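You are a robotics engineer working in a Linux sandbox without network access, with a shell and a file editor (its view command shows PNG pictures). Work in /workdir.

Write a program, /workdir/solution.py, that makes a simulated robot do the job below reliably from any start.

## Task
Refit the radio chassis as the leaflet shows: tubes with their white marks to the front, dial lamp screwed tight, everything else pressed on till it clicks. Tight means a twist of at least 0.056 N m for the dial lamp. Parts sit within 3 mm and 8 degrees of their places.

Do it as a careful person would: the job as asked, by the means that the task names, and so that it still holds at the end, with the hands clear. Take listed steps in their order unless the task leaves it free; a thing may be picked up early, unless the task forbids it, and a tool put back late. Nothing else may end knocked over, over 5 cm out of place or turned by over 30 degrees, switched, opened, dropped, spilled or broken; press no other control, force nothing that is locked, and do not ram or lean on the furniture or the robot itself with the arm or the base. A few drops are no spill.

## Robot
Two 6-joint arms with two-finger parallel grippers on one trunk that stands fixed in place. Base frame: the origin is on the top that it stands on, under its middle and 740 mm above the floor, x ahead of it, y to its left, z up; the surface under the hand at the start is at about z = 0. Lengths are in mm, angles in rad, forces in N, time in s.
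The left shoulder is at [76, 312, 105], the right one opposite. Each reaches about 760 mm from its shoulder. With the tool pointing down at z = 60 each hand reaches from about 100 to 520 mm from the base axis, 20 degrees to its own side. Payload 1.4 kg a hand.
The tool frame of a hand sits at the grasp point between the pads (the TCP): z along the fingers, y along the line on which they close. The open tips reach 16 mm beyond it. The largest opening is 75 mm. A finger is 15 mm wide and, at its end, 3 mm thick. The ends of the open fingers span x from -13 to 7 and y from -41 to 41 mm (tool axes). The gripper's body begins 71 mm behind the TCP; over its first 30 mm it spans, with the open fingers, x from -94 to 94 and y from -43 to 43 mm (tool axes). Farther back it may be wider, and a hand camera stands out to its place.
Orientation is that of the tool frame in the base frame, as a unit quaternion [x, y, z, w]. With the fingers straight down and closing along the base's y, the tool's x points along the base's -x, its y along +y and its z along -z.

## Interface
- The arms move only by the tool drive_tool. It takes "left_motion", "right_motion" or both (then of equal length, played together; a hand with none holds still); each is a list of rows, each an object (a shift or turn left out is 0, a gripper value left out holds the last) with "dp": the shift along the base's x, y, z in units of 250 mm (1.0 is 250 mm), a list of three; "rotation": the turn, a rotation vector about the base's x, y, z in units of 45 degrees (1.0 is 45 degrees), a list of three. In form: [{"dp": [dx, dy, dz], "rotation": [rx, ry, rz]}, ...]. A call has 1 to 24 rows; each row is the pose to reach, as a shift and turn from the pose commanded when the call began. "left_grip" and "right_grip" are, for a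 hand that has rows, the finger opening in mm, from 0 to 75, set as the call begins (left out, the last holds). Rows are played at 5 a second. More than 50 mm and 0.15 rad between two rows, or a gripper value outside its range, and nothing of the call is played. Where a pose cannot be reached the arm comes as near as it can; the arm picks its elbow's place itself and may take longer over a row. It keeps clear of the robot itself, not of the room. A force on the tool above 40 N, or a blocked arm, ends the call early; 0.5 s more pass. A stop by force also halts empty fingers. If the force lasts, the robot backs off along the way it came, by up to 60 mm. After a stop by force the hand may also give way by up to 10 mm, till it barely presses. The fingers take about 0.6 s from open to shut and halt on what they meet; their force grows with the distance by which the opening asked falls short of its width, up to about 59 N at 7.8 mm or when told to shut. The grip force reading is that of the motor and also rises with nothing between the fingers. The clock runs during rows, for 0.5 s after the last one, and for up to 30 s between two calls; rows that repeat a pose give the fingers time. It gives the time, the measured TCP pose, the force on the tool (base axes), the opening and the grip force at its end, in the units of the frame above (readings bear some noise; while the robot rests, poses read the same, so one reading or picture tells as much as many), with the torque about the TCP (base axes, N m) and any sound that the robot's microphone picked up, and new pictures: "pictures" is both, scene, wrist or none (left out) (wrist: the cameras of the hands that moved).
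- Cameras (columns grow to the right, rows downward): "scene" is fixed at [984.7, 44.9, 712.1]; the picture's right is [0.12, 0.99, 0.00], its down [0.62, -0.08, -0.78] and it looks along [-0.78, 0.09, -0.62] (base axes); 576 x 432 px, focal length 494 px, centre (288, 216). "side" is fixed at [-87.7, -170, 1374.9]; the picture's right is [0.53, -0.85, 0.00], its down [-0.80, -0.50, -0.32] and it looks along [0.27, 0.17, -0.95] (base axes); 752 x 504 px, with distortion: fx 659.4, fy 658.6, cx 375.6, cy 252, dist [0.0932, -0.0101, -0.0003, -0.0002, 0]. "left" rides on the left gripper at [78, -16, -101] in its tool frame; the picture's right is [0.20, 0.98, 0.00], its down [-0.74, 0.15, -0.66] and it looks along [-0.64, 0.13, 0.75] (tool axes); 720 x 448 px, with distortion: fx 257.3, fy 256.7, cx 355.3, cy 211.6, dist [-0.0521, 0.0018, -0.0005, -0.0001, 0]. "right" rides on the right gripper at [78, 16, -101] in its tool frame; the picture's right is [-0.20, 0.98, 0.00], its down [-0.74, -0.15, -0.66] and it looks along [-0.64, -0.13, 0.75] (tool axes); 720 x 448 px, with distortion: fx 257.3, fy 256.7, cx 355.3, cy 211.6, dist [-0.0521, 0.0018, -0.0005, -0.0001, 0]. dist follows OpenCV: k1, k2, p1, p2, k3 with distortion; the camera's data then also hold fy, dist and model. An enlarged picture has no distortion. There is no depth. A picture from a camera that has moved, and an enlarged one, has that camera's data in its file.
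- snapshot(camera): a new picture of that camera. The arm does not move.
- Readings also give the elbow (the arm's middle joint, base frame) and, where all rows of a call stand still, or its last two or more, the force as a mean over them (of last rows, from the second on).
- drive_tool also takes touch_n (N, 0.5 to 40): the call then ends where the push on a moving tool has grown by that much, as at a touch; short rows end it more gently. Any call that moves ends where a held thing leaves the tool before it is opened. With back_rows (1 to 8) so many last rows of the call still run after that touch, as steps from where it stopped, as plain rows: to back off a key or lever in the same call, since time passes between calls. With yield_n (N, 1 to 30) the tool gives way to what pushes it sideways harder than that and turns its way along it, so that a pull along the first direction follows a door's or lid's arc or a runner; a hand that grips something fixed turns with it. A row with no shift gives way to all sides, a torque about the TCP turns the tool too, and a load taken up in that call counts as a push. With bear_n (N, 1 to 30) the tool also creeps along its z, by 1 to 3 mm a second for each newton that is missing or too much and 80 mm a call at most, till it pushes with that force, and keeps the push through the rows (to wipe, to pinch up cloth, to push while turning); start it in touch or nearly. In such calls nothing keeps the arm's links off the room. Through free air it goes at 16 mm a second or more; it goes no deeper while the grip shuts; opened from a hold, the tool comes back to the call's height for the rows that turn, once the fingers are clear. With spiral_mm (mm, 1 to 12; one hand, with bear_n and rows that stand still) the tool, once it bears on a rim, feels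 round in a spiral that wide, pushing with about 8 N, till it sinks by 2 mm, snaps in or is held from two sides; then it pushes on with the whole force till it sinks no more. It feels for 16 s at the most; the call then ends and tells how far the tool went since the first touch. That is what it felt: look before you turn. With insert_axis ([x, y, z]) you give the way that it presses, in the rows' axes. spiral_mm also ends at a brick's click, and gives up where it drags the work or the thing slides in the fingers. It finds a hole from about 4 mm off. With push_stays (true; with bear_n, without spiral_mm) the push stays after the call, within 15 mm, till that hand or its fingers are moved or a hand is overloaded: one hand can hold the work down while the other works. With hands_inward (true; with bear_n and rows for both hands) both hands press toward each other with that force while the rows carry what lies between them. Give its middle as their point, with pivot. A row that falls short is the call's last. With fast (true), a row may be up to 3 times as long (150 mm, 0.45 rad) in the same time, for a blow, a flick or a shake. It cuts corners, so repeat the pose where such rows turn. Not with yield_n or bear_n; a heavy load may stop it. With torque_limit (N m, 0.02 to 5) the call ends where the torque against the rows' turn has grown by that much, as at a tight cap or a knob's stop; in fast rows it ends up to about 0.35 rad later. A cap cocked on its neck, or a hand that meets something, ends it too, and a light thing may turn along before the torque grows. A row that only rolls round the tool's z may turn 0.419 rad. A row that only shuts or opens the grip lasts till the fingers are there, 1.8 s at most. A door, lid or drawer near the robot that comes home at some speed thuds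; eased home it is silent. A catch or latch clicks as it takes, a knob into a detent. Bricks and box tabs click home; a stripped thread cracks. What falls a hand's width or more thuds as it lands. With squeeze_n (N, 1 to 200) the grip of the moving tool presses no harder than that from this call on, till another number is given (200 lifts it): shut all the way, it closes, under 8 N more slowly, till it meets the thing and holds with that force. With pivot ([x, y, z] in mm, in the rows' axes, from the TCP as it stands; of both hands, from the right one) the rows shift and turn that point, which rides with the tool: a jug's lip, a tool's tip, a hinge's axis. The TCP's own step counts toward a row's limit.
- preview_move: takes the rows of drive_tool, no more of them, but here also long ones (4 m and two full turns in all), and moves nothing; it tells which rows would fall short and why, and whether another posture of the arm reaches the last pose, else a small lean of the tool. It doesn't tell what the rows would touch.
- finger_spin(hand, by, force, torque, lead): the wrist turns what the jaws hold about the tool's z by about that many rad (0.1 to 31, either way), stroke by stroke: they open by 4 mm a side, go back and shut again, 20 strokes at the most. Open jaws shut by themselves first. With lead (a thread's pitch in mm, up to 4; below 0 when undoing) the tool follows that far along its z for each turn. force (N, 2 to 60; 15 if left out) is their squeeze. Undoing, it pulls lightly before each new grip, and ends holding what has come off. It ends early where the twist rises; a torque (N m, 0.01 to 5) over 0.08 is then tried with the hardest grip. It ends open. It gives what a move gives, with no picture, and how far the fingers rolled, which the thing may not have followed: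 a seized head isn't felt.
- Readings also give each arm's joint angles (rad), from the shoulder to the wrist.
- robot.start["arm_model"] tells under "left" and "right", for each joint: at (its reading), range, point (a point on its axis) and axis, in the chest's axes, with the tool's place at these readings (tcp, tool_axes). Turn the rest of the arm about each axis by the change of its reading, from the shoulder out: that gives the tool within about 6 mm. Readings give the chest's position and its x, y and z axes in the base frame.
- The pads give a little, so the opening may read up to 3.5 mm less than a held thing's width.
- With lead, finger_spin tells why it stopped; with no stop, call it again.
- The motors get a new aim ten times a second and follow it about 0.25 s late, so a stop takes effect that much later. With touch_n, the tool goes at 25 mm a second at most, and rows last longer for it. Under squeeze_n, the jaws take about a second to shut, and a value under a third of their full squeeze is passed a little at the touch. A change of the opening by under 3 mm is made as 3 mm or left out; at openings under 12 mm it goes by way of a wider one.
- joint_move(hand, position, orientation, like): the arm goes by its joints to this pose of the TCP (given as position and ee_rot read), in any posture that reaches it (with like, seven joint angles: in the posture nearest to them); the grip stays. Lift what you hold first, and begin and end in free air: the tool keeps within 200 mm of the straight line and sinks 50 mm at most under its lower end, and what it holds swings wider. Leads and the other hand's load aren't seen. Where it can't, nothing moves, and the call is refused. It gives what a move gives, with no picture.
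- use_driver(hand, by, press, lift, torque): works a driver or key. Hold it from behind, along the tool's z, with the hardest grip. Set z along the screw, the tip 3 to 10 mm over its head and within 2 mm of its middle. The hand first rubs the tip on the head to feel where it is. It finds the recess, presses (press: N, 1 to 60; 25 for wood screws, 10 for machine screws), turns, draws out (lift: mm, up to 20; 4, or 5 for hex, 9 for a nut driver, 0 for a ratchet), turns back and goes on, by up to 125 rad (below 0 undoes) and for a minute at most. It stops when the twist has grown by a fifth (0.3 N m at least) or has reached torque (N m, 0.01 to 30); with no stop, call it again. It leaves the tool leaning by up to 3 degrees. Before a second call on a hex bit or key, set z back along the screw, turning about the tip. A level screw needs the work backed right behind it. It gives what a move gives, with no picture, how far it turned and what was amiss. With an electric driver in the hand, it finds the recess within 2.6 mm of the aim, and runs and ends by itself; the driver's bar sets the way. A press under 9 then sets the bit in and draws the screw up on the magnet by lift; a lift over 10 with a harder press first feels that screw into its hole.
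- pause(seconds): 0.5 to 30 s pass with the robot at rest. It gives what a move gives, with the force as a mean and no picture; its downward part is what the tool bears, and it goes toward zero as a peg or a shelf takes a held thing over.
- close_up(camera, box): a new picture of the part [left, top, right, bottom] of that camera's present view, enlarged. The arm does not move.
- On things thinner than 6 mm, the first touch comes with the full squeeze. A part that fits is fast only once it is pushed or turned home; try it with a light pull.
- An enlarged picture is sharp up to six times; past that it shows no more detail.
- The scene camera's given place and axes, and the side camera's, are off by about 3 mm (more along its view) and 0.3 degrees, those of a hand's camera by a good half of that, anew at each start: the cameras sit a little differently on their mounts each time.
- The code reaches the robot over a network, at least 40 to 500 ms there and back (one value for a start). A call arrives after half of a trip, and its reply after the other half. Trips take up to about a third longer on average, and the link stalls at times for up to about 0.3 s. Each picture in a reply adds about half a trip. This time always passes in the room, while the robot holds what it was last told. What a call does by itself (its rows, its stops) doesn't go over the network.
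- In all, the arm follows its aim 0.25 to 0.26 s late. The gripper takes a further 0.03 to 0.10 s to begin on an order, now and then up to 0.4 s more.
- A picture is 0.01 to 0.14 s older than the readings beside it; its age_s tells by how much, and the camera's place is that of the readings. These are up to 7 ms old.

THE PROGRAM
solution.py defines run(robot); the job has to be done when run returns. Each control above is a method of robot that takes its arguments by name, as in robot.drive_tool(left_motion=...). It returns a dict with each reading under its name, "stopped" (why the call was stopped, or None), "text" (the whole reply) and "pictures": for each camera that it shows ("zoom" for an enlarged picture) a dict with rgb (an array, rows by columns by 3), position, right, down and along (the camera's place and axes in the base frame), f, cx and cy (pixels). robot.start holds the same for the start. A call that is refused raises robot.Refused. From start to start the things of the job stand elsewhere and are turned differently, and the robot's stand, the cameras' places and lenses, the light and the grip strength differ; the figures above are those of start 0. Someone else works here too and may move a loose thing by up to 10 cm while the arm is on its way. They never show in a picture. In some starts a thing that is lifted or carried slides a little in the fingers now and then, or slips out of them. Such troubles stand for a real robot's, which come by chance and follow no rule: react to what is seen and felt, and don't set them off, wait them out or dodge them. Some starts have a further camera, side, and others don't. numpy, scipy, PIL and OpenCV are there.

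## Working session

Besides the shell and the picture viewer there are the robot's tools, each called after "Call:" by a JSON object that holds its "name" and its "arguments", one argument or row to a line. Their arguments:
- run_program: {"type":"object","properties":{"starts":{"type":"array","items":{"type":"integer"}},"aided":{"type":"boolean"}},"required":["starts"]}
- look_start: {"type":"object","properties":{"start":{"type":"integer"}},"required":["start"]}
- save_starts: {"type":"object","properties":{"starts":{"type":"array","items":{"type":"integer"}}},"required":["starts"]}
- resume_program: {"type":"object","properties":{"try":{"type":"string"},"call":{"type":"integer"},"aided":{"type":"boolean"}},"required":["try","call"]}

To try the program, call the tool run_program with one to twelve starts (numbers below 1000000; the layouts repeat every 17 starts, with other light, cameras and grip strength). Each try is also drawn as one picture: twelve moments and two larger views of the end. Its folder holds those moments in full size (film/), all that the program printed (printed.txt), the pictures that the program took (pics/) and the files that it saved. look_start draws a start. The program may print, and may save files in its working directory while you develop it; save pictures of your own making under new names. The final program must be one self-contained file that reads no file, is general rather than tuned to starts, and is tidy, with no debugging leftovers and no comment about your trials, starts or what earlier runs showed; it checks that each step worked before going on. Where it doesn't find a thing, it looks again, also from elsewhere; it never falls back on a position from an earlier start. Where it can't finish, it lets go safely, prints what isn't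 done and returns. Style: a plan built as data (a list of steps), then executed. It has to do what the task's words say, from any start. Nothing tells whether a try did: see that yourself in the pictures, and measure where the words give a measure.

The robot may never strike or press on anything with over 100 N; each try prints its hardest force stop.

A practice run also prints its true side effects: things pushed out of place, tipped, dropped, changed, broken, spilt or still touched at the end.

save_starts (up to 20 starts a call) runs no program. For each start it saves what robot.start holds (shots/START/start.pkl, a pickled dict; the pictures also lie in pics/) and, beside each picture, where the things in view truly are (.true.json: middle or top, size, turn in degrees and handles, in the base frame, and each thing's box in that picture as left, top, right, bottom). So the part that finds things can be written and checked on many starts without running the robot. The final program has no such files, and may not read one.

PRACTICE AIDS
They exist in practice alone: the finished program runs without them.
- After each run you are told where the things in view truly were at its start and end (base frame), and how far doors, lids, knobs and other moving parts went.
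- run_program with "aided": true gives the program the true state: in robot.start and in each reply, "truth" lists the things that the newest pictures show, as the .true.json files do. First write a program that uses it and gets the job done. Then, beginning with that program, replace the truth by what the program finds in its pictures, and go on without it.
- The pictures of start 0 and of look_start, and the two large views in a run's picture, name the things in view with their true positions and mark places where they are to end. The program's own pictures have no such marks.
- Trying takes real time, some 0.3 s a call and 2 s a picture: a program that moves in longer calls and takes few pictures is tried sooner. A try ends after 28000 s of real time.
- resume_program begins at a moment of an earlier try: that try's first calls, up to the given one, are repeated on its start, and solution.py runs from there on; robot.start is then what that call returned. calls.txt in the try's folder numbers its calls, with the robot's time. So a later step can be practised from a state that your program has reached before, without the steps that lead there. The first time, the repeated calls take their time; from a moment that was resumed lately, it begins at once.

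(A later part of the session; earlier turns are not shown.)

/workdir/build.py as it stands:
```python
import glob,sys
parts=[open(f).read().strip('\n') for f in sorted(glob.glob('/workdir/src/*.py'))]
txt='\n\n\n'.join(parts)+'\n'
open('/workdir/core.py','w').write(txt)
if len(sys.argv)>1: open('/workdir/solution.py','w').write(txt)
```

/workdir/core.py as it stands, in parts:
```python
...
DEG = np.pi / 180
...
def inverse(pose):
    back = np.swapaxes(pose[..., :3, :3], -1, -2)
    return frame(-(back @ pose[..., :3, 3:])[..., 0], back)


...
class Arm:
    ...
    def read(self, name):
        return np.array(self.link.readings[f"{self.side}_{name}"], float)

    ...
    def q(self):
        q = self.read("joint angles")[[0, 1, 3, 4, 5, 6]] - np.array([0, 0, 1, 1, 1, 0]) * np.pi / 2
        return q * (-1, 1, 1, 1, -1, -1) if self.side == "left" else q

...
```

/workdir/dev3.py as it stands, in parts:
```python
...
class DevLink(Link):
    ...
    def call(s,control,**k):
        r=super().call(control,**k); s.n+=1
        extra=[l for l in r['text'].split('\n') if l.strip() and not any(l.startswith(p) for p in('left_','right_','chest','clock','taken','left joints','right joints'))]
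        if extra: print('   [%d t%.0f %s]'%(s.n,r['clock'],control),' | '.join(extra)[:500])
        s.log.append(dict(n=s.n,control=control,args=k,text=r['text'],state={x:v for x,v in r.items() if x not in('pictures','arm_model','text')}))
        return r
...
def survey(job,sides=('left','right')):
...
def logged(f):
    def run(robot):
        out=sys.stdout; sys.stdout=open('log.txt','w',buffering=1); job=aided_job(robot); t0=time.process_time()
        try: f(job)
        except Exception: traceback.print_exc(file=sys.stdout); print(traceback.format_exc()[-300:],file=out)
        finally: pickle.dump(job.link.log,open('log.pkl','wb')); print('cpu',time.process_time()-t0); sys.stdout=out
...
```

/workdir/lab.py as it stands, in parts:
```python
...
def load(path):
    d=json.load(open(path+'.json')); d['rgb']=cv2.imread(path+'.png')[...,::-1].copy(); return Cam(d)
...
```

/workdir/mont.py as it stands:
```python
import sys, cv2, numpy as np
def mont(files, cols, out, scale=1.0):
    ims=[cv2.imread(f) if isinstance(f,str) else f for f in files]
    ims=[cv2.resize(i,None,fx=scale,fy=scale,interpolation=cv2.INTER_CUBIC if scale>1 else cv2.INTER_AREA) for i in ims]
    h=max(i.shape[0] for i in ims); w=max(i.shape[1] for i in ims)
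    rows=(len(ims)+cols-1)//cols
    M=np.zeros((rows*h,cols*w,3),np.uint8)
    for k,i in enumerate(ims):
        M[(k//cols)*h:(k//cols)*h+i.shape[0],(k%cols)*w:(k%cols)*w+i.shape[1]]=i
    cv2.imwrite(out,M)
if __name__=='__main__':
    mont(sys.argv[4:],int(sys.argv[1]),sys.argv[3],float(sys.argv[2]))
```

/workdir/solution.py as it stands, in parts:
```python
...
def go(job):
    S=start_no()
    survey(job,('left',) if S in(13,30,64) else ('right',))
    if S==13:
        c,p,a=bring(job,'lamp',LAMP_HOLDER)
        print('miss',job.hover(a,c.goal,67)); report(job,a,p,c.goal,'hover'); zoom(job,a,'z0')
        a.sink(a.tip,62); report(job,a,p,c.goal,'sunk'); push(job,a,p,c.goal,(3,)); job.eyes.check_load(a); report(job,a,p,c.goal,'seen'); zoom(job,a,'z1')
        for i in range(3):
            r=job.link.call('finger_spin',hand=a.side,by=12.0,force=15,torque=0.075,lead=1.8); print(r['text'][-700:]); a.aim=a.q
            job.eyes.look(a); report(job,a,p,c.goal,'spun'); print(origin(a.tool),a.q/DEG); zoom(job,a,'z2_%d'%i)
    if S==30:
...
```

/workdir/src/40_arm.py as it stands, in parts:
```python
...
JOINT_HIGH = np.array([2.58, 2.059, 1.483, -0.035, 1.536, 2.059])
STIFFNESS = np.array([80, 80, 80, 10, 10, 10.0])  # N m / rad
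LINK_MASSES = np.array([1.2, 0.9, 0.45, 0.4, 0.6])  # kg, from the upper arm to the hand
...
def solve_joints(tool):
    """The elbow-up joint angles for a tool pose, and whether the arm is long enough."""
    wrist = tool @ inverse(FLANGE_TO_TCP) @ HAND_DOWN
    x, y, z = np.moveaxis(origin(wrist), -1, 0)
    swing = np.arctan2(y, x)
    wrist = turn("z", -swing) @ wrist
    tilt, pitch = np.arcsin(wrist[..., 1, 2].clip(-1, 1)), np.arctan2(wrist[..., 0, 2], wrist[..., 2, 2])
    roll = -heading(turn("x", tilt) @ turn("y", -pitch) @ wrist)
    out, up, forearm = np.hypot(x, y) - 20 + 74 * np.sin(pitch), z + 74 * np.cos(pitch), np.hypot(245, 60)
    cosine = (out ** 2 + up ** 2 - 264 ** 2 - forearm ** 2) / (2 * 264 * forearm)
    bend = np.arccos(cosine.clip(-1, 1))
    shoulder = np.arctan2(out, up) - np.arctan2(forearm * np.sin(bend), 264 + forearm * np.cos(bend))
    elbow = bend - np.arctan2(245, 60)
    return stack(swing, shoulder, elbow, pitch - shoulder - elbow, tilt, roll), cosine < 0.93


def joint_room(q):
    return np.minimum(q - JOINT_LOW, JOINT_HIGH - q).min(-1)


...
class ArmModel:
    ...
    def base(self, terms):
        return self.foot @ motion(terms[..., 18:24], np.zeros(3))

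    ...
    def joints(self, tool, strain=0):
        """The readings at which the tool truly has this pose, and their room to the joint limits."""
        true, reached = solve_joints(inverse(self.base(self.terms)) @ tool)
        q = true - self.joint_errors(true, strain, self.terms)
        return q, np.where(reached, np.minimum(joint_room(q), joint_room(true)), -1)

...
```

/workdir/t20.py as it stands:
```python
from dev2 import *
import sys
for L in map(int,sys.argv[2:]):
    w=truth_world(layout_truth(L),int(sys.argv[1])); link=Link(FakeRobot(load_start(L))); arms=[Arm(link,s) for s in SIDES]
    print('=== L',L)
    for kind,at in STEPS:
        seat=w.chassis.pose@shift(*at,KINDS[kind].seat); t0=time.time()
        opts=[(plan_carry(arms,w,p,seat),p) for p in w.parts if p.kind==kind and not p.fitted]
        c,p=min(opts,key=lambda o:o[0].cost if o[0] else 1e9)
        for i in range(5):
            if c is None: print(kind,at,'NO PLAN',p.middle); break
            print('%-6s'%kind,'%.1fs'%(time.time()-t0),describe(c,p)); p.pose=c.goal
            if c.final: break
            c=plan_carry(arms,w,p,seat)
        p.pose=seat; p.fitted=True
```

```bash
cd /workdir && cut -c1-170 runs/013_start30/log.txt | grep -v " look " | head -100; echo; tail -22 runs/013_start2/log.txt | cut -c1-170
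```

```text
no viewpoint left [150. 180.   0.]
PLAN black (-24, 140) left  h48 pitch   10 -> SEAT [328. 170.  49.] lean 0 cost 0.1  q [ 17.   7.  21. -26.  10. 103.] | [-28.   6.  13. -28.   6.  33.]
      fit black q0.72 n90 [-0.1  0.6  0.3] [0. 0. 0.]
      fit black q0.72 n81 [-0.  -0.1 -0.1] [ 0. -0. -0.]
      fit black q0.68 n89 [-0.1 -0.   0.1] [-0. -0. -0.]
      fit black q0.72 n88 [0.1 0.2 0.1] [ 0. -0.  0.]
      fit black q0.72 n49 [-2.5 -0.3 -0.2] [-0.  0.  0.]
  23 lifted   [  9.  229.8  -0.3] [ -0.3   0.8 -25.1] F [-0.2  0.3 -2.4] w 24.5 | truth-est (array([-0.4, -0.9, -0.4]), 80.0, 0, -116.0)
      fit black q0.67 n51 [-0.1 -0.3  0. ] [-0.1 -0.1  0. ]
  25 gate     [-1.1 -0.1 32.3] [-0.4  0.2 -0.5] F [ 3.4 -1.2  0.9] w 24.5 | truth-est (array([-0. , -0.1, -0.9]), 112.0, 0, -91.0)
      fit black q0.69 n102 [ 0.1  0.1 -0.2] [ 0.  -0.1 -0. ]
miss 0.46528254427195814
  29 hover    [ 0.1 -0.6 14.1] [-0.1 -0.3  0. ] F [ 1.  -0.6  1.1] w 24.5 | truth-est (array([ 0. , -0.5, -0.8]), 94.0, 1, -91.0)
  30 sunk     [-1.1  0.2 10.3] [0.3 0.5 0.1] F [-1.8  0.5  1.9] w 24.5 | truth-est (array([-0.2,  0. ,  0.1]), 91.0, 1, -91.0)
  31 F6       [-1.1 -0.7  6.5] [ 0.2  0.2 -0.1] F [ 2.  -0.7 10.5] w 24.5 | truth-est (array([-0. ,  0.8, -0.2]), 87.0, 1, -91.0)
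  32 F12      [-0.4 -0.2  5.9] [0.  0.1 0.1] F [ 0.  -1.2 14. ] w 24.5 | truth-est (array([-0.6,  0.3, -0.6]), 86.0, 1, -91.0)
   [33 t48 drive_tool] heard: snap
  33 F18      [-0.3  0.   1.6] [0.  0.  0.1] F [ 0.5 -1.3 18.5] w 24.4 | truth-est (array([-0.7, -0. , -0.2]), 82.0, 0, -91.0)
      fit black q0.71 n100 [ 0.2 -0.1 -0. ] [-0.  -0.1  0. ]
  34 seen     [-0.9 -0.   1.3] [0.1 0.  0.1] F [ 0.5 -1.3 18.5] w 24.4 | truth-est (array([-0.1,  0.1,  0. ]), 82.0, 0, -91.0)
      fit black q0.64 n90 [-0.4 -0.4  0.4] [ 0.  0. -0.]
  38 left     [-0.4 -0.4  0.4] [ 0.  0. -0.] F [-2.4  1.2 -3.4] w 45.4 | truth-est (array([-0.6,  0.4,  0.9]), 82.0, 0, -91.0)
PLAN black (58, -98) left  h48 pitch   30 -> SEAT [410. -68.  49.] lean 0 cost 0.5  q [ 16.   5.  24. -26.  30.  98.] | [-43.  42. -37. -28.  22.  44.]
      fit black q0.78 n88 [-0.3  0.5 -0.1] [-0.  0.  0.]
      fit black q0.75 n88 [ 0.  -0.2 -0.2] [-0.  0. -0.]
      fit black q0.77 n88 [ 0.1 -0.  -0. ] [-0.  0.  0.]
      fit black q0.77 n88 [-0.1 -0.1 -0. ] [-0.  0. -0.]
      fit black q0.77 n55 [-0.3 -0.6 -0. ] [-0.  0. -0.]
  49 lifted   [-70.5 402.   -0.9] [0.  0.2 9.8] F [ 0.1  0.2 -2.1] w 24.6 | truth-est (array([0.4, 1. , 0.3]), 80.0, 0, -80.0)
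      fit black q0.68 n54 [ 0.1 -0.2 -0.3] [-0.1 -0.   0. ]
  51 gate     [-2.2 -5.5 33.6] [-0.4  0.2 -0.7] F [-4.6  5.1 -1.6] w 24.6 | truth-est (array([ 0.1,  0.2, -0.3]), 114.0, 0, -91.0)
      fit black q0.67 n112 [-0.  -0.3 -0.3] [-0.  0.  0.]
miss 0.505858277600201
  54 hover    [-0.4 -0.1 12.7] [ 0.3  0.5 -0. ] F [-0.4  0.3 -0.9] w 24.6 | truth-est (array([2.1, 1.2, 0.7]), 94.0, 1, -90.0)
  55 sunk     [-0.2  0.1 11.6] [0.2 0.7 0. ] F [-3.4  1.2 -0.6] w 24.6 | truth-est (array([ 1.8,  1.1, -0.3]), 92.0, 1, -90.0)
  56 F6       [-1.8 -2.5  6.3] [-0.7  0.2 -0.3] F [ 3.7 -1.  10.5] w 24.6 | truth-est (array([2.7, 2.1, 0.1]), 87.0, 0, -90.0)
  57 F12      [ 0.3 -1.6  5.4] [-0.8 -0.1 -0.1] F [ 0.7 -1.  12.6] w 24.6 | truth-est (array([ 0.8,  1.2, -0. ]), 86.0, 0, -90.0)
   [58 t77 drive_tool] heard: snap
  58 F18      [-0.3 -0.5  0.9] [-0.5  0.2 -0.1] F [-3.   1.8 14.7] w 24.5 | truth-est (array([0.2, 0.3, 0.5]), 82.0, 0, -90.0)
      fit black q0.61 n88 [-0.3 -0.4 -0.2] [-0.1  0.  -0. ]
  59 seen     [-0.  -0.9  1.3] [-0.8  0.3  0. ] F [-3.   1.8 14.7] w 24.5 | truth-est (array([-0.1,  0.5,  0.1]), 82.0, 0, -90.0)
      fit black q0.71 n89 [ 0.4 -0.9  0.5] [-0.   0.1  0. ]
  63 left     [ 0.4 -0.9  0.5] [-0.   0.1  0. ] F [-6.3  5.1 -3. ] w 44.5 | truth-est (array([-0.4,  0.9,  0.9]), 82.0, 0, -90.0)
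PLAN small (-8, -125) left  h54 pitch   20 -> SEAT [344. -95.  49.] lean 0 cost 0.2  q [ -3.  16.   8. -31.  19.  72.] | [-54.  42. -39. -24.   3.   6.]
      fit small q0.73 n81 [-0.1  0.5  0.1] [-0.1  0.   0. ]
      fit small q0.69 n84 [-0.  -0.4  0. ] [-0. -0.  0.]
      fit small q0.73 n44 [1.2 0.2 0.1] [-0. -0.  0.]
  70 lifted   [ 72.5 366.8  -1.7] [ -0.2   0.1 -14.7] F [ 0.  -0.2 -2.2] w 27.0 | truth-est (array([ 0.4, -1.9,  0.2]), 89.0, 0, -106.0)
      fit small q0.59 n45 [-0.1 -0.2 -0.1] [-0.1 -0.1  0. ]
  72 gate     [-3.9 -3.9 32.2] [-0.3  0.4 -0.5] F [-2.8  4.2 -3.7] w 27.0 | truth-est (array([0.7, 0.7, 0.3]), 123.0, 0, -91.0)
      fit small q0.61 n92 [-0.1  0.2 -0. ] [ 0. -0. -0.]
miss 0.11148219047641522
  77 hover    [ 0.1 -0.1 14.8] [-0.   0.2  0.1] F [-0.4  1.2 -0.8] w 27.0 | truth-est (array([ 0.7,  1.1, -0.3]), 105.0, 0, -90.0)
  78 sunk     [-0.7 -1.2 12.2] [0.1 0.3 0.1] F [-0.3  0.4  1.2] w 27.0 | truth-est (array([1.5, 1.3, 0.3]), 103.0, 1, -90.0)
  79 F6       [-1.  -2.   6.3] [-0.5 -0.1 -0.1] F [ 2.6 -1.8  8.8] w 27.0 | truth-est (array([ 1. ,  1.6, -0.8]), 96.0, 0, -91.0)
  80 F12      [-0.4 -2.4  5.7] [-0.8 -0.3 -0.1] F [ 1.7 -2.4 14.1] w 27.0 | truth-est (array([ 0.6,  1.8, -1.2]), 95.0, 0, -91.0)
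   [81 t107 drive_tool] heard: snap
  81 F18      [-0.3 -2.8  1.7] [-0.5 -0.  -0.1] F [-1.7  0.6 17.2] w 27.0 | truth-est (array([ 0.4,  2.5, -1.2]), 91.0, 0, -91.0)
      fit small q0.65 n92 [ 0.1 -0.   0. ] [-0.2 -0.1  0. ]
  82 seen     [ 0.  -0.5  0.7] [-0.4  0.   0.1] F [-1.7  0.6 17.2] w 27.0 | truth-est (array([-0.1,  0.2, -0.2]), 91.0, 0, -91.0)
      fit small q0.71 n80 [ 0.8 -0.6  0. ] [-0. -0. -0.]
  86 left     [ 0.8 -0.6  0. ] [-0. -0. -0.] F [-4.3  5.6 -2.7] w 49.0 | truth-est (array([-0.8,  0.5,  0.5]), 91.0, 0, -91.0)
PLAN small (58, 12) left  h54 pitch   20 -> SEAT [410.  42.  49.] lean 0 cost 0.1  q [  8.  15.  10. -35.  18.  62.] | [-35.  29. -18. -28.  13.  39.]
      fit small q0.66 n81 [ 0.2  0.1 -0.3] [-0.1  0.1  0. ]
      fit small q0.72 n86 [ 0.5 -0.8 -1. ] [-0.1  0.   0. ]
      fit small q0.72 n85 [ 0.2 -0.3 -0.4] [-0.1  0.  -0. ]
      fit small q0.76 n48 [ 1.4 -0.2  0. ] [-0. -0.  0.]
  95 lifted   [  8.5 291.4  -2.2] [-0.1 -0.1 20. ] F [-0.5 -0.2 -2.3] w 26.9 | truth-est (array([-1.4,  1.5,  0.7]), 89.0, 0, -70.0)
      fit small q0.65 n48 [-0.5 -0.2  0.1] [0. 0. 0.]
  97 gate     [-2.8 -3.5 31.8] [-0.6  0.3 -0.5] F [-4.2  3.4 -2.6] w 26.9 | truth-est (array([-0.4,  1.1,  1.7]), 124.0, 1, -90.0)
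      fit small q0.69 n96 [-0.2  0.3  0.1] [ 0. -0. -0.]
miss 0.4342511844820301
  105 hover    [-0.4  0.2 11.2] [0.1 0.4 0.3] F [-0.2 -0.3 -0.4] w 26.9 | truth-est (array([0.1, 1.9, 1.3]), 103.0, 0, -90.0)
  106 sunk     [-0.5 -2.   9.4] [-0.   0.5  0.1] F [-2.9  2.  -0.3] w 26.9 | truth-est (array([0.1, 1.9, 2.1]), 102.0, 1, -90.0)
  107 F6       [-0.8 -2.5  4.7] [-0.2  0.2 -0. ] F [ 3.6 -2.1  8.6] w 26.9 | truth-est (array([0.6, 3.3, 1.8]), 97.0, 1, -90.0)
  108 F12      [-0.4 -3.4  4. ] [-0.5 -0.  -0.1] F [ 2.9 -1.1 14.1] w 26.9 | truth-est (array([0.4, 4. , 0.5]), 95.0, 1, -90.0)
   [109 t141 drive_tool] heard: snap
  109 F18      [-0.2 -2.3 -1.3] [-0.3  0.2 -0.1] F [-0.4 -0.8 17.1] w 26.9 | truth-est (array([0. , 2.1, 1.8]), 91.0, 1, -90.0)
      fit small q0.68 n96 [ 0.3 -0.   0.1] [-0.2 -0.1  0. ]
  110 seen     [-0.1 -1.3 -1. ] [-0.4  0.3  0.1] F [-0.4 -0.8 17.1] w 26.9 | truth-est (array([-0.1,  1. ,  1.5]), 91.0, 1, -90.0)
      fit small q0.68 n81 [ 0.1 -0.1  0.1] [-0.1  0.   0. ]
  114 left     [ 0.1 -0.1  0.1] [-0.1  0.   0. ] F [-5.3  3.1 -3.7] w 48.9 | truth-est (array([-0.1,  0.1,  0.4]), 91.0, 0, -90.0)
PLAN large (58, 72) left  h70 pitch   20 -> SEAT [410. 102.  49.] lean 0 cost 0.1  q [ 16.  13.  10. -42.   5.  16.] | [-31.  21.  -9. -29. -10. -28.]
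      fit large q0.71 n102 [-0.5  0.2  0.5] [-0.1  0.   0. ]
      fit large q0.67 n101 [-0.2 -0.  -0.1] [ 0.1 -0.  -0. ]
      fit large q0.67 n75 [ 0.2 -0.8  0. ] [ 0.2  0.  -0. ]
  121 lifted   [  4.1 295.4  -0.5] [-0.2  0.1 -0.2] F [-1.5 -0.4 -2.7] w 42.5 | truth-est (array([-0.1,  0.4, -0.5]), 103.0, 1, -90.0)
      fit large q0.54 n76 [-0.8  0.2  0.2] [ 0.3  0.4 -0. ]
  123 gate     [-5.9 -1.4 29.5] [ 0.1  1.8 -0.1] F [-0.9  1.2  0.4] w 42.5 | truth-est (array([ 1.1, -0.4, -0.4]), 133.0, 2, -90.0)
      fit large q0.65 n152 [ 0.5  0.4 -0.6] [ 0.5 -0.2 -0. ]
miss 0.33572170727218
  130 hover    [ 0.1 -0.4 13.1] [ 0.5 -0.  -0. ] F [ 0.  -0.5  0.2] w 42.5 | truth-est (array([-0.1, -0.1, -0.1]), 117.0, 1, -90.0)
  131 sunk     [-0.4 -1.8 10.7] [ 0.5  0.3 -0. ] F [-1.5  1.8  0.5] w 42.5 | truth-est (array([0.1, 1.3, 0.3]), 115.0, 1, -90.0)
  132 F6       [ 0.6 -0.9  6.7] [-0.1 -0.7  0. ] F [ 1.6 -1.   9.5] w 42.5 | truth-est (array([-0.9, -0.1, -0.7]), 110.0, 1, -90.0)
  133 F12      [ 1.  -1.   5.5] [-0.  -0.8  0. ] F [ 1.4 -0.7 14.9] w 42.5 | truth-est (array([-0.3,  0. , -0.5]), 109.0, 1, -90.0)
   [134 t172 drive_tool] heard: snap
  134 F18      [ 0.9 -0.7  1.5] [-0.  -0.5  0.1] F [-1.5  0.8 17.2] w 42.5 | truth-est (array([-0.5, -0.3, -0.5]), 105.0, 1, -90.0)
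      fit large q0.67 n154 [ 0.2  0.2 -0.1] [ 0.2 -0.1  0. ]
  135 seen     [-0.1 -0.2  0.7] [ 0.3 -0.4  0.1] F [-1.5  0.8 17.2] w 42.5 | truth-est (array([ 0.5, -0.5,  0.3]), 105.0, 1, -90.0)
      fit large q0.64 n102 [-0.  -0.6  0.2] [ 0.2  0.  -0. ]

17 t36 look left q0.81 n36 [-0.  0. -0.] [-0. -0. -0.]
      fit knob q0.27 n61 [0.5 1.  0.1] [-0. -0.  0.]
19 t39 look left q0.77 n26 [-0.  0. -0.] [-0.  0.  0.]
      fit knob q0.29 n40 [ 1.4 -1.2 -0. ] [ 0.  0. -0.]
21 t41 look left q0.22 n28 [ 0. -0. -0.] [ 0. -0. -0.]
      fit knob q0.22 n60 [ 0.4  4.  -0.4] [ 0. -0.  0.]
23 t44 look left q0.26 n27 [-0.  0.  0.] [-0.  0.  0.]
      fit knob q0.32 n56 [-2.1  1.8 -0.2] [-0. -0.  0.]
Traceback (most recent call last):
  File "/workdir/dev3.py", line 69, in run
    try: f(job)
         ~^^^^^
  File "solution.py", line 45, in go
    c,p,a=bring(job,kind,at)
          ~~~~~^^^^^^^^^^^^^
  File "solution.py", line 5, in bring
    job.take(p,c); report(job,a,p,c.goal,'lifted')
    ~~~~~~~~^^^^^
  File "/workdir/core.py", line 1194, in take
    raise Setback("the fingers closed on something else")
core.Setback: the fingers closed on something else
cpu 4.309851545000001
```

```bash
cd /workdir && cut -c1-170 runs/013_start64/log.txt | grep -v " look \|  fit " | head -120; grep -v "look " runs/013_start13/log.txt | head -12 | cut -c1-170
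```

```text
no viewpoint left [150. 180.   0.]
PLAN black (-24, 140) left  h48 pitch   10 -> SEAT [328. 170.  49.] lean 0 cost 0.1  q [ 17.   7.  21. -26.  10. 103.] | [-28.   6.  13. -28.   6.  33.]
  23 lifted   [  8.7 230.1  -1. ] [ -0.3   0.4 -24.8] F [-0.5  0.3 -2. ] w 24.4 | truth-est (array([ 1. , -1.2,  0.3]), 80.0, 0, -115.0)
  25 gate     [-0.3 -2.5 30.5] [-0.2  0.5 -0.2] F [ 0.3 -0.3  1. ] w 24.4 | truth-est (array([ 0.1, -0.6, -0.1]), 111.0, 0, -91.0)
===== 2 0 0
  33 hover    [ 1.9 -0.4 15.4] [ 0.1  0.1 -0.1] F [-0.7  0.   0.7] w 24.4 | truth-est (array([ 0. ,  0.5, -0.1]), 96.0, 1, -91.0)
  34 sunk     [ 2.4  0.4 12. ] [ 0.4  0.6 -0. ] F [-3.   1.1  4.5] w 24.4 | truth-est (array([ 0.2, -0.2,  0.3]), 93.0, 1, -91.0)
  35 F8       [ 0.  -1.7 12.3] [-0.2 -0.5 -0.3] F [ 1.  -0.7 15.9] w 24.4 | truth-est (array([0.3, 1.6, 0.1]), 93.0, 1, -91.0)
  36 F20      [-0.  -0.6 12.4] [-0.4 -0.8 -0.1] F [-0.9 -0.7 25.2] w 24.4 | truth-est (array([ 0.5,  0.4, -0. ]), 93.0, 1, -91.0)
  37 seen     [ 2.7 -0.  12.7] [-0.2 -1.  -0.1] F [-0.9 -0.7 25.2] w 24.4 | truth-est (array([-0.2, -0.1, -0.4]), 93.0, 1, -91.0)
===== 0 3 0
  43 hover    [ 0.5  2.7 17.3] [-0.1 -0.3  0.3] F [-0.2 -1.5 -1.2] w 24.4 | truth-est (array([-1.3,  0.2, -0.9]), 97.0, 0, -90.0)
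  44 sunk     [-0.9  3.4 12.9] [0.5 1.  0.4] F [-3.9  0.8  4.5] w 24.4 | truth-est (array([-0.6, -0.2, -0.5]), 93.0, 1, -90.0)
  45 F8       [-0.6 -0.9 13.4] [-0.2 -0.2  0.2] F [ 0.7 -0.3 15.7] w 24.4 | truth-est (array([-1.3,  1.8, -1.1]), 93.0, 0, -90.0)
  46 F20      [-1.3  1.3 12.1] [-0.3 -0.5  0.5] F [-0.1 -0.5 26.1] w 24.4 | truth-est (array([-0.4, -0.4,  0.3]), 93.0, 0, -90.0)
  47 seen     [-1.9  3.8 12.7] [-0.2 -0.4  0.4] F [-0.1 -0.5 26.1] w 24.4 | truth-est (array([ 0.1,  0. , -0.3]), 93.0, 0, -90.0)
===== -4 0 0
  55 hover    [-3.2 -0.3 15. ] [-0.1 -0.1  0.2] F [-0.4  1.  -0.9] w 24.4 | truth-est (array([-0.8,  0.3, -0.6]), 95.0, 0, -91.0)
  56 sunk     [-3.2  0.2 12.8] [0.2 0.6 0.3] F [-3.5  1.4  6.1] w 24.4 | truth-est (array([-1.1, -0.1, -0.4]), 93.0, 1, -91.0)
  57 F8       [ 0.6 -0.4 12.9] [-0.4 -0.6  0.1] F [ 0.4 -1.1 16.1] w 24.4 | truth-est (array([-0.3,  0.2, -0.5]), 93.0, 0, -91.0)
  58 F20      [ 0.3  0.8 11.8] [-0.4 -0.6  0.3] F [-0.9  0.4 24.8] w 24.4 | truth-est (array([-1. , -1. ,  0.6]), 93.0, 1, -91.0)
  59 seen     [-4.3  0.  12.7] [-0.3 -0.6  0.1] F [-0.9  0.4 24.8] w 24.4 | truth-est (array([-0.3, -0.2, -0.4]), 93.0, 1, -91.0)
===== 0 0 7
  69 hover    [ 0.9 -0.1 15.2] [-0.4  0.1  7.3] F [ 0.   0.  -0.7] w 24.4 | truth-est (array([-1. , -0.1, -0.9]), 95.0, 0, -84.0)
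  70 sunk     [-0.9 -1.6 10.3] [0.2 1.1 6.9] F [-2.5  1.8  3.8] w 24.4 | truth-est (array([0.3, 1.7, 0.1]), 91.0, 1, -84.0)
  71 F8       [ 0.7 -0.3  8.7] [-0.6 -0.3  0.3] F [ 1.6  0.5 13.3] w 24.4 | truth-est (array([-0.6, -0. , -1.3]), 88.0, 0, -84.0)
  72 F20      [0.2 0.  8.6] [-0.7 -0.3  0.3] F [ 0.3  0.1 22.5] w 24.4 | truth-est (array([-1. , -0.4, -1.3]), 88.0, 0, -84.0)
  73 seen     [-0.5  0.2  7.7] [-0.4 -0.1  7.1] F [ 0.3  0.1 22.5] w 24.4 | truth-est (array([-0.4, -0.5, -0.3]), 88.0, 0, -84.0)
  75 pull10   [ 6.6 -4.5 23.5] [-1.5 -2.2  6.7] F [-0.1  0.2 -1.5] w 24.4 | truth-est (array([0.7, 0.7, 0.9]), 105.0, 3, -84.0)
===== 0 0 -14
  79 hover    [ 0.1 -0.5 15.9] [  0.1  -0.2 -14.1] F [-0.9 -0.1 -0.1] w 24.4 | truth-est (array([ 1. ,  0.5, -0.6]), 96.0, 0, -105.0)
  80 sunk     [-0.7 -0.4  9.8] [  0.7   1.1 -14.2] F [-1.5  1.8  1.6] w 24.4 | truth-est (array([1.2, 0.9, 0.5]), 91.0, 1, -105.0)
  81 F8       [-0.1  0.6 10.1] [ 0.2 -0.2  0.1] F [ 0.1 -1.4 15.5] w 24.4 | truth-est (array([ 0.2, -0.4,  0.2]), 91.0, 2, -106.0)
  82 F20      [-0.4  0.5 10. ] [ 0.1 -0.6  0.1] F [-0.3 -0.6 24. ] w 24.4 | truth-est (array([ 0.7, -0.5,  0.4]), 91.0, 2, -106.0)
  83 seen     [0.2 0.3 9.7] [ -0.2  -0.7 -13.8] F [-0.3 -0.6 24. ] w 24.4 | truth-est (array([ 0.1, -0.5,  0.6]), 91.0, 2, -106.0)
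===== 0 0 25
  87 hover    [ 0.6 -0.3 15.4] [-0.6 -0.3 24.8] F [1.3 0.  1.5] w 24.4 | truth-est (array([-0.4,  0. ,  1. ]), 97.0, 2, -67.0)
  88 sunk     [0.5 0.6 9. ] [-0.1  0.7 25.3] F [-1.2 -0.3  1.3] w 24.4 | truth-est (array([-0.9, -0.7,  1.4]), 91.0, 1, -67.0)
  89 F8       [0.2 0.5 8.7] [-0.4  0.1  0.2] F [ 2.  -0.2 14.1] w 24.4 | truth-est (array([-0.3,  0.3,  0.7]), 90.0, 1, -67.0)
  90 F20      [-0.7  0.4  8.4] [-0.6 -0.4  0. ] F [ 1.5  0.5 25. ] w 24.4 | truth-est (array([0.9, 0.3, 1. ]), 90.0, 2, -67.0)
  91 seen     [0.7 0.5 9.1] [-0.9 -0.6 25. ] F [ 1.5  0.5 25. ] w 24.4 | truth-est (array([-0.2,  0.1,  0.2]), 90.0, 2, -67.0)
===== 0 -1.5 0
  96 hover    [ 0.9 -1.3 15.3] [-0.  -0.3 -0.1] F [-0.8  0.  -1.5] w 24.4 | truth-est (array([-1.7,  0.3,  1. ]), 97.0, 1, -92.0)
  97 sunk     [1.1 0.6 9.6] [0.7 0.6 0.1] F [-3.3  1.6  2.9] w 24.4 | truth-est (array([-1.5, -1.2,  0.8]), 91.0, 1, -92.0)
  98 F8       [1.1 1.9 5. ] [ 0.5 -0.   0.1] F [ 2.1 -1.  12.3] w 24.4 | truth-est (array([-1.1, -0.2,  0.3]), 86.0, 0, -92.0)
   [99 t131 drive_tool] heard: snap
  99 F20      [1.3 0.2 1. ] [ 0.3 -0.2 -0.2] F [-0.1 -0.3 19. ] w 24.4 | truth-est (array([-2.2,  1.4,  0.3]), 82.0, 0, -92.0)
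  100 seen     [-0.6 -0.3  0.6] [ 0.4  0.1 -0.1] F [-0.1 -0.3 19. ] w 24.4 | truth-est (array([-0.5,  0.5,  0.8]), 82.0, 0, -92.0)
PLAN small (-8, -125) left  h54 pitch   20 -> SEAT [344. -95.  49.] lean 0 cost 0.2  q [ -3.  17.   8. -31.  19.  72.] | [-54.  42. -39. -24.   3.   7.]
  112 lifted   [ 69.7 364.6  -1.6] [ -0.2   0.2 -15. ] F [-1.  -0.1 -2.2] w 27.0 | truth-est (array([0.1, 0.2, 0.1]), 89.0, 0, -105.0)
  114 gate     [-4.1 -4.2 31.9] [-0.1  0.5 -0.8] F [-4.5  5.8 -4.1] w 27.0 | truth-est (array([-0.2,  0.2,  0.6]), 123.0, 0, -91.0)
===== 2 0 0
  122 hover    [ 1.9 -1.2 16.5] [-0.4 -0.2  0.1] F [-2.2  3.2 -1.9] w 27.0 | truth-est (array([ 0.3,  2. , -1. ]), 106.0, 0, -90.0)
  123 sunk     [ 3.2 -1.2 11.7] [-0.3  0.3  0.3] F [-0.6  1.7  0.1] w 27.0 | truth-est (array([-1.4,  1. , -0.2]), 102.0, 0, -90.0)
  124 F8       [-1.1 -2.1  5.8] [-1. -0.  0.] F [ 1.9 -3.1 12.5] w 27.0 | truth-est (array([-0.9,  1.4, -0.3]), 96.0, 0, -90.0)
   [125 t164 drive_tool] heard: snap
  125 F20      [-1.  -1.  -0.4] [-0.5  0.3 -0. ] F [-2.1  2.  18.2] w 27.0 | truth-est (array([-0.2,  0.6,  0.9]), 91.0, 0, -90.0)
  126 seen     [ 0.3 -0.6  0.7] [-0.5  0.1  0. ] F [-2.1  2.  18.2] w 27.0 | truth-est (array([ 0.7,  0.2, -0.2]), 91.0, 0, -90.0)
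   [128 t167 drive_tool] heard: pop
  128 pull10   [ 7.8 -7.6 28.3] [-3.5 -2.1  0.4] F [ 0.4 -0.2 -1.4] w 27.0 | truth-est (array([-1.2,  0.1, -1.7]), 117.0, 3, -90.0)
===== 0 3 0
  137 hover    [ 1.8  3.2 13. ] [-0.1  0.3 -0. ] F [-1.4  0.3 -1. ] w 27.0 | truth-est (array([-0. ,  0.8, -0.5]), 103.0, 1, -91.0)
  138 sunk     [ 2.3  3.9 11.6] [0.1 0.4 0.1] F [-3.9  4.6  0.7] w 27.0 | truth-est (array([-0.6,  0.1,  0.9]), 103.0, 1, -91.0)
  139 F8       [ 1.2 -0.3 12.1] [-0.8 -0.3 -0.1] F [ 1.  -2.4 14.2] w 27.0 | truth-est (array([0.1, 0.7, 0.4]), 103.0, 0, -91.0)
  140 F20      [ 0.2 -1.  13.5] [-1.2 -0.6 -0.3] F [-0.1  1.8 22.1] w 27.0 | truth-est (array([ 1.2,  1.2, -1. ]), 103.0, 1, -91.0)
  141 seen     [ 1.3  3.6 12.2] [-0.9 -0.6 -0.1] F [-0.1  1.8 22.1] w 27.0 | truth-est (array([ 0.1, -0.3,  0.3]), 103.0, 1, -91.0)
===== -4 0 0
   [144 t186 drive_tool] stops so far: 1, the hardest at 40 N | stopped in row 2 (left hand): the force on the tool passed its limit at 40 N (the readings are from after 
Traceback (most recent call last):
  File "/workdir/dev3.py", line 69, in run
    try: f(job)
         ~^^^^^
  File "solution.py", line 33, in go
    job.hover(a,g,60.5); report(job,a,p,c.goal,'hover')
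    ~~~~~~~~~^^^^^^^^^^
  File "/workdir/core.py", line 1210, in hover
    arm.line(shift(z=height + 5 - origin(goal)[2]) @ goal @ arm.grasp)
    ~~~~~~~~^^^^^^^^^^^^^^^^^^^^^^^^^^^^^^^^^^^^^^^^^^^^^^^^^^^^^^^^^^
  File "/workdir/core.py", line 843, in line
    return self.follow([self.joints(blend(self.tool, tool, np.linspace(0, 1, 20)))], pace, **options)
           ~~~~~~~~~~~^^^^^^^^^^^^^^^^^^^^^^^^^^^^^^^^^^^^^^^^^^^^^^^^^^^^^^^^^^^^^^^^^^^^^^^^^^^^^^^
  File "/workdir/core.py", line 840, in follow
    return self.play(np.vstack([aims, aims[-1]]), **options)
           ~~~~~~~~~^^^^^^^^^^^^^^^^^^^^^^^^^^^^^^^^^^^^^^^^
  File "/workdir/core.py", line 810, in play
    raise Setback(reply["stopped"])
core.Setback: stopped in row 2 (left hand): the force on the tool passed its limit at 40 N (the readings are from after the stop); the commanded pose is now the measured 
cpu 4.458749335
no viewpoint left [150. 180.   0.]
PLAN lamp (-12, 85) left  h25 pitch   -0 -> SEAT [340. 115.  55.] lean 0 cost 0.4  q [ -5.  -5.  38. -33.   0.  41.] | [ -26.   11.   10.  -22.    0. -100.]
      fit lamp q0.79 n37 [0.3 0.2 0. ] [-0.  0. -0.]
      fit lamp q0.81 n38 [-0.2  0.1  0.2] [ 0.  0. -0.]
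      fit lamp q0.78 n38 [-0.1  0.1  0.2] [0. 0. 0.]
      fit lamp q0.77 n11 [1.4 0.3 0. ] [-0. -0. -0.]
  21 lifted   [-74.  195.3  -5.1] [   0.7   -0.3 -120. ] F [-0.7  0.3 -2.4] w 15.2 | truth-est (array([-0.8, -0.2, -0.4]), 70.0, 1, -90.0)
      fit lamp q0.72 n16 [ 0.4  0.1 -0.1] [ 0.1 -0.1 -0. ]
  23 gate     [-0.7 -0.4 31.6] [-0.1  0.3 -0.5] F [-2.2  1.7 -2.5] w 15.2 | truth-est (array([-0.4, -0.7, -0.1]), 107.0, 0, 30.0)
      fit lamp q0.75 n32 [ 0.1  0.1 -0.2] [ 0.2 -0.1 -0. ]
miss 0.38950467684573836
  26 hover    [ 0.6 -0.5 16.3] [ 0.1 -0.1  0.2] F [0.4 0.3 0.3] w 15.2 | truth-est (array([-0.6, -1.5,  0.2]), 92.0, 1, 30.0)
```

```bash
cd /workdir && python3 - <<'EOF'
from dev3 import *
L=pickle.load(open('runs/013_start64/log.pkl','rb'))
for e in L[138:]:
    s=e['state']; 
    if 'clock' not in s: continue
    m=e['args'].get('left_motion',[])
    print(e['n'],s['clock'],s['left_position'],s['left_ft_force'],s['left_ft_torque'],np.array(s['left_joint angles'])/DEG)
    for r in m: print('       ',np.array(r['dp'])*250,np.array(r['rotation'])*45)
print(L[-1]['text'])
EOF
```

```text
139 179.6 [344.5, -93.9, 115.8] [1.0, -2.4, 14.2] [0.13, 0.07, 0.01] [53.8  41.31  0.   50.42 67.38 87.09 -7.1 ]
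        [-3.26  3.68 -9.61] [1.26 0.75 0.03]
        [ -6.72   7.68 -19.13] [2.52 1.49 0.05]
        [-10.4   11.99 -28.54] [3.79 2.22 0.07]
        [-10.4   11.99 -28.54] [3.79 2.22 0.07]
        [-10.4   11.99 -28.54] [3.79 2.22 0.07]
140 181.2 [343.1, -93.1, 112.8] [-0.1, 1.8, 22.1] [0.1, 0.08, -0.04] [53.92 41.02  0.   51.51 66.92 87.09 -7.1 ]
        [ -4.81   6.85 -14.84] [2.62 1.83 0.01]
        [ -9.91  14.1  -29.05] [5.24 3.66 0.02]
        [-15.28  21.74 -42.61] [7.86 5.48 0.02]
        [-15.28  21.74 -42.61] [7.86 5.48 0.02]
        [-15.28  21.74 -42.61] [7.86 5.48 0.02]
142 183.2 [345.0, -94.1, 117.6] [0.0, 0.8, 0.5] [-0.02, -0.02, -0.02] [53.69 40.68  0.   51.22 66.69 87.09 -7.1 ]
        [  8.51 -12.02  25.3 ] [-4.45 -3.02 -0.07]
        [ 16.06 -22.71  52.33] [-8.9  -6.06 -0.16]
        [ 22.55 -31.91  80.98] [-13.34  -9.11  -0.26]
        [ 22.55 -31.91  80.98] [-13.34  -9.11  -0.26]
        [ 22.55 -31.91  80.98] [-13.34  -9.11  -0.26]
143 184.4 [342.8, -100.7, 135.2] [-3.5, 5.6, -4.0] [-0.01, 0.0, -0.02] [54.37 44.98  0.   39.42 74.48 87.09 -6.82]
        [-0.26 -4.74  8.42] [ 0.6  -0.03  0.39]
        [-1.84 -7.22 16.79] [1.01 0.26 0.3 ]
        [-1.84 -7.22 16.79] [1.01 0.26 0.3 ]
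144 185.7 [337.7, -97.2, 117.7] [-1.9, 2.8, -1.6] [-0.03, -0.02, 0.04] [54.72 44.    0.   44.98 72.02 87.32 -6.47]
        [-4.33  0.6  -1.97] [-1.3  -1.    0.03]
        [-4.33  0.6  -1.97] [-1.3  -1.    0.03]
clock: 185.7
left_position: [337.7, -97.2, 117.7]
left_ee_rot: [0.505, 0.847, -0.088, 0.141]
left_ft_force: [-1.9, 2.8, -1.6]
left_ft_torque: [-0.03, -0.02, 0.04]
left_grip_width: 27.0
left_gripper_force: 55.6
left_joint angles: [0.955, 0.768, 0.0, 0.785, 1.257, 1.524, -0.113]
left_elbow: [176.8, 133.9, 294.9]
right_position: [178.6, -473.6, 259.1]
right_ee_rot: [0.437, 0.848, -0.144, 0.264]
right_ft_force: [-0.4, 0.2, 0.2]
right_ft_torque: [0.02, 0.0, 0.01]
right_grip_width: 75.0
right_gripper_force: 0.0
right_joint angles: [-0.962, -0.473, 0.0, 1.689, 1.316, 1.58, -0.01]
right_elbow: [3.1, -218.1, 340.1]
left joints allow a turn about the tool's z of: [1.92, -2.269]
chest position: [0.0, 0.0, 105.0]
chest axes: [[1.0, 0.0, 0.0], [0.0, 1.0, 0.0], [0.0, 0.0, 1.0]]
stops so far: 1, the hardest at 40 N
stopped in row 2 (left hand): the force on the tool passed its limit at 40 N (the readings are from after the stop); the commanded pose is now the measured one
```

```bash
cd /workdir
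python3 - <<'EOF'
p='/workdir/dev3.py'; s=open(p).read()
s=s.replace("(s.n,r['clock'],control)","(s.n,s.readings['clock'],control)").replace("'taken','left joints'","'taken','3.0','left joints'")
s=s.replace("print(traceback.format_exc()[-300:],file=out)","print(traceback.format_exc()[-120:],file=out)")
open(p,'w').write(s)
p='/workdir/src/40_arm.py'; s=open(p).read()
s=s.replace('''    """The elbow-up joint angles for a tool pose, and whether the arm is long enough."""''','''    """The elbow-up joint angles for a tool pose; the elbow is straight where the arm is too short."""''')
s=s.replace("tilt, roll), cosine < 0.93","tilt, roll)")
s=s.replace('''        true, reached = solve_joints(inverse(self.base(self.terms)) @ tool)
''','''        true = solve_joints(inverse(self.base(self.terms)) @ tool)
''').replace("return q, np.where(reached, np.minimum(joint_room(q), joint_room(true)), -1)","return q, np.minimum(np.minimum(joint_room(q), joint_room(true)), q[..., 2] - STRETCHED)")
s=s.replace("STIFFNESS = ","STRETCHED = -46 * DEG  # beyond this elbow angle the arm follows badly\nSTIFFNESS = ",1)
open(p,'w').write(s)
p='/workdir/solution.py'; s=open(p).read()
s=s.replace("survey(job,('left',) if S in(13,30,64) else ('right',))","survey(job,('left',) if S in(13,30,64) else ('left','right'))")
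open(p,'w').write(s)
EOF
python3 build.py; python3 t20.py 1 8 | cut -c1-170 | head -8
```

```text
=== L 8
lamp   0.0s left  h25 pitch   -0 -> SEAT [340.  15.  55.] lean 0 cost 0.9  q [-25.   2.  30. -32.   0.   5.] | [-39.  26. -11. -16.   0. -99.]
black  0.1s left  h48 pitch   10 -> SEAT [328.  70.  49.] lean 0 cost 0.1  q [ -3.   3.  25. -27.  10.  97.] | [-42.  18.  -2. -26.   5.  33.]
black  0.0s right h48 pitch   50 -> SEAT [ 410. -168.   49.] lean 0 cost 2.3  q [ 67.  46. -24. -69.  20.  18.] | [ 17.  -9.  40. -82. -10.  -8.]
small  0.1s left  h54 pitch   50 -> SEAT [ 344. -195.   49.] lean 0 cost 2.5  q [-11.  -9.  49. -91.  -0.  -0.] | [-66.  38. -22. -61. -27. -25.]
small  0.0s left  h54 pitch   30 -> SEAT [410. -58.  49.] lean 0 cost 0.5  q [-15.  11.  17. -51.  21.  41.] | [-46.  33. -22. -42.  -0.  -1.]
large  0.0s left  h70 pitch   30 -> SEAT [410.   2.  49.] lean 0 cost 0.5  q [  0.   1.  25. -57.   0.  -0.] | [-44.  28. -19. -33. -21. -40.]
cover  2.9s right h50 pitch  -90 -> rest [ 323. -464.   27.] lean 90 cost 8.1  q [ -6.  33.  -8. -26.   1.  61.] | [-31.  11.  23. -35.  -0.  82.]
```

Call:
{"name": "run_program", "arguments": {
  "starts": [13,2],
  "aided": true
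}}

```text
start 13: the program ran to its end; ended at 193 s after 47 calls; force stops 0; side effects: none; picture: runs/014_start13/film.png
truly, at the start (base frame, mm): radio chassis middle [352.0, 30.0, 57.0], turned -90.0 degrees; large glass tube middle [415.0, 400.0, 67.0], turned -90.0 degrees; small glass tube middle [415.0, 335.0, 53.0], turned -70.0 degrees; small glass tube middle [415.0, 270.0, 53.0], turned -105.0 degrees; black metal tube middle [340.0, 400.0, 44.0], turned -115.0 degrees; black metal tube middle [340.0, 335.0, 44.0], turned -80.0 degrees; silver tube shield middle [477.0, -192.0, 27.0], turned 52.0 degrees; silver tube shield middle [252.0, -400.0, 27.0], turned -139.0 degrees; copper coil cover middle [482.0, -262.0, 24.0], turned -28.0 degrees; copper coil cover middle [440.0, -367.0, 27.0], turned -2.0 degrees; cream knob middle [337.0, -213.0, 19.0], turned -174.0 degrees; cream knob middle [148.0, -248.0, 10.0], turned 149.0 degrees; cream knob middle [199.0, -336.0, 15.0], turned -128.0 degrees; dial lamp middle [265.0, 310.0, 33.0], turned -90.0 degrees; brown felt board middle [340.0, 30.0, 13.0], turned -90.0 degrees; radio leaflet middle [625.0, 20.0, 133.0], turned -89.0 degrees
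truly, at the end (base frame, mm): radio chassis middle [352.0, 30.0, 57.0], turned -90.0 degrees; large glass tube middle [415.0, 400.0, 67.0], turned -90.0 degrees; small glass tube middle [415.0, 335.0, 53.0], turned -70.0 degrees; small glass tube middle [415.0, 270.0, 53.0], turned -105.0 degrees; black metal tube middle [340.0, 400.0, 44.0], turned -115.0 degrees; black metal tube middle [340.0, 335.0, 44.0], turned -80.0 degrees; silver tube shield middle [477.0, -192.0, 27.0], turned 52.0 degrees; silver tube shield middle [252.0, -400.0, 27.0], turned -139.0 degrees; copper coil cover middle [482.0, -263.0, 24.0], turned -36.0 degrees; copper coil cover middle [440.0, -367.0, 27.0], turned -2.0 degrees; cream knob middle [337.0, -213.0, 19.0], turned -174.0 degrees; cream knob middle [148.0, -248.0, 10.0], turned 149.0 degrees; cream knob middle [199.0, -336.0, 15.0], turned -128.0 degrees; dial lamp middle [340.0, 115.0, 77.0], turned -148.0 degrees; brown felt board middle [340.0, 30.0, 13.0], turned -90.0 degrees; radio leaflet middle [625.0, 20.0, 133.0], turned -89.0 degrees

start 2: the program ran to its end; ended at 151 s after 105 calls; force stops 0; side effects: none; picture: runs/014_start2/film.png
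truly, at the start (base frame, mm): radio chassis middle [367.0, 138.0, 57.0], turned -91.0 degrees; large glass tube middle [439.0, 506.0, 67.0], turned -91.0 degrees; small glass tube middle [437.0, 441.0, 53.0], turned -71.0 degrees; small glass tube middle [436.0, 376.0, 53.0], turned -106.0 degrees; black metal tube middle [364.0, 508.0, 44.0], turned -116.0 degrees; black metal tube middle [362.0, 443.0, 44.0], turned -81.0 degrees; silver tube shield middle [375.0, -220.0, 29.0], turned 108.0 degrees; silver tube shield middle [450.0, -273.0, 28.0], turned 150.0 degrees; copper coil cover middle [425.0, -94.0, 27.0], turned 126.0 degrees; copper coil cover middle [225.0, -81.0, 27.0], turned 69.0 degrees; cream knob middle [273.0, -274.0, 19.0], turned 101.0 degrees; cream knob middle [170.0, -181.0, 10.0], turned 56.0 degrees; cream knob middle [237.0, -208.0, 19.0], turned 177.0 degrees; dial lamp middle [287.0, 420.0, 33.0], turned -91.0 degrees; brown felt board middle [355.0, 138.0, 13.0], turned -91.0 degrees; radio leaflet middle [618.0, 159.0, 133.0], turned -93.0 degrees
truly, at the end (base frame, mm): radio chassis middle [367.0, 138.0, 57.0], turned -91.0 degrees; large glass tube middle [439.0, 506.0, 67.0], turned -91.0 degrees; small glass tube middle [437.0, 441.0, 53.0], turned -71.0 degrees; small glass tube middle [436.0, 376.0, 53.0], turned -106.0 degrees; black metal tube middle [364.0, 508.0, 44.0], turned -116.0 degrees; black metal tube middle [362.0, 443.0, 44.0], turned -81.0 degrees; silver tube shield middle [375.0, -220.0, 29.0], turned 108.0 degrees; silver tube shield middle [450.0, -273.0, 28.0], turned 150.0 degrees; copper coil cover middle [425.0, -94.0, 27.0], turned 126.0 degrees; copper coil cover middle [225.0, -81.0, 27.0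], turned 69.0 degrees; cream knob middle [295.0, 65.0, 75.0], turned 59.0 degrees; cream knob middle [298.0, 205.0, 75.0], turned -1.0 degrees; cream knob middle [296.0, 135.0, 75.0], turned -90.0 degrees; dial lamp middle [287.0, 420.0, 33.0], turned -91.0 degrees; brown felt board middle [355.0, 138.0, 13.0], turned -91.0 degrees; radio leaflet middle [618.0, 159.0, 133.0], turned -93.0 degrees
```

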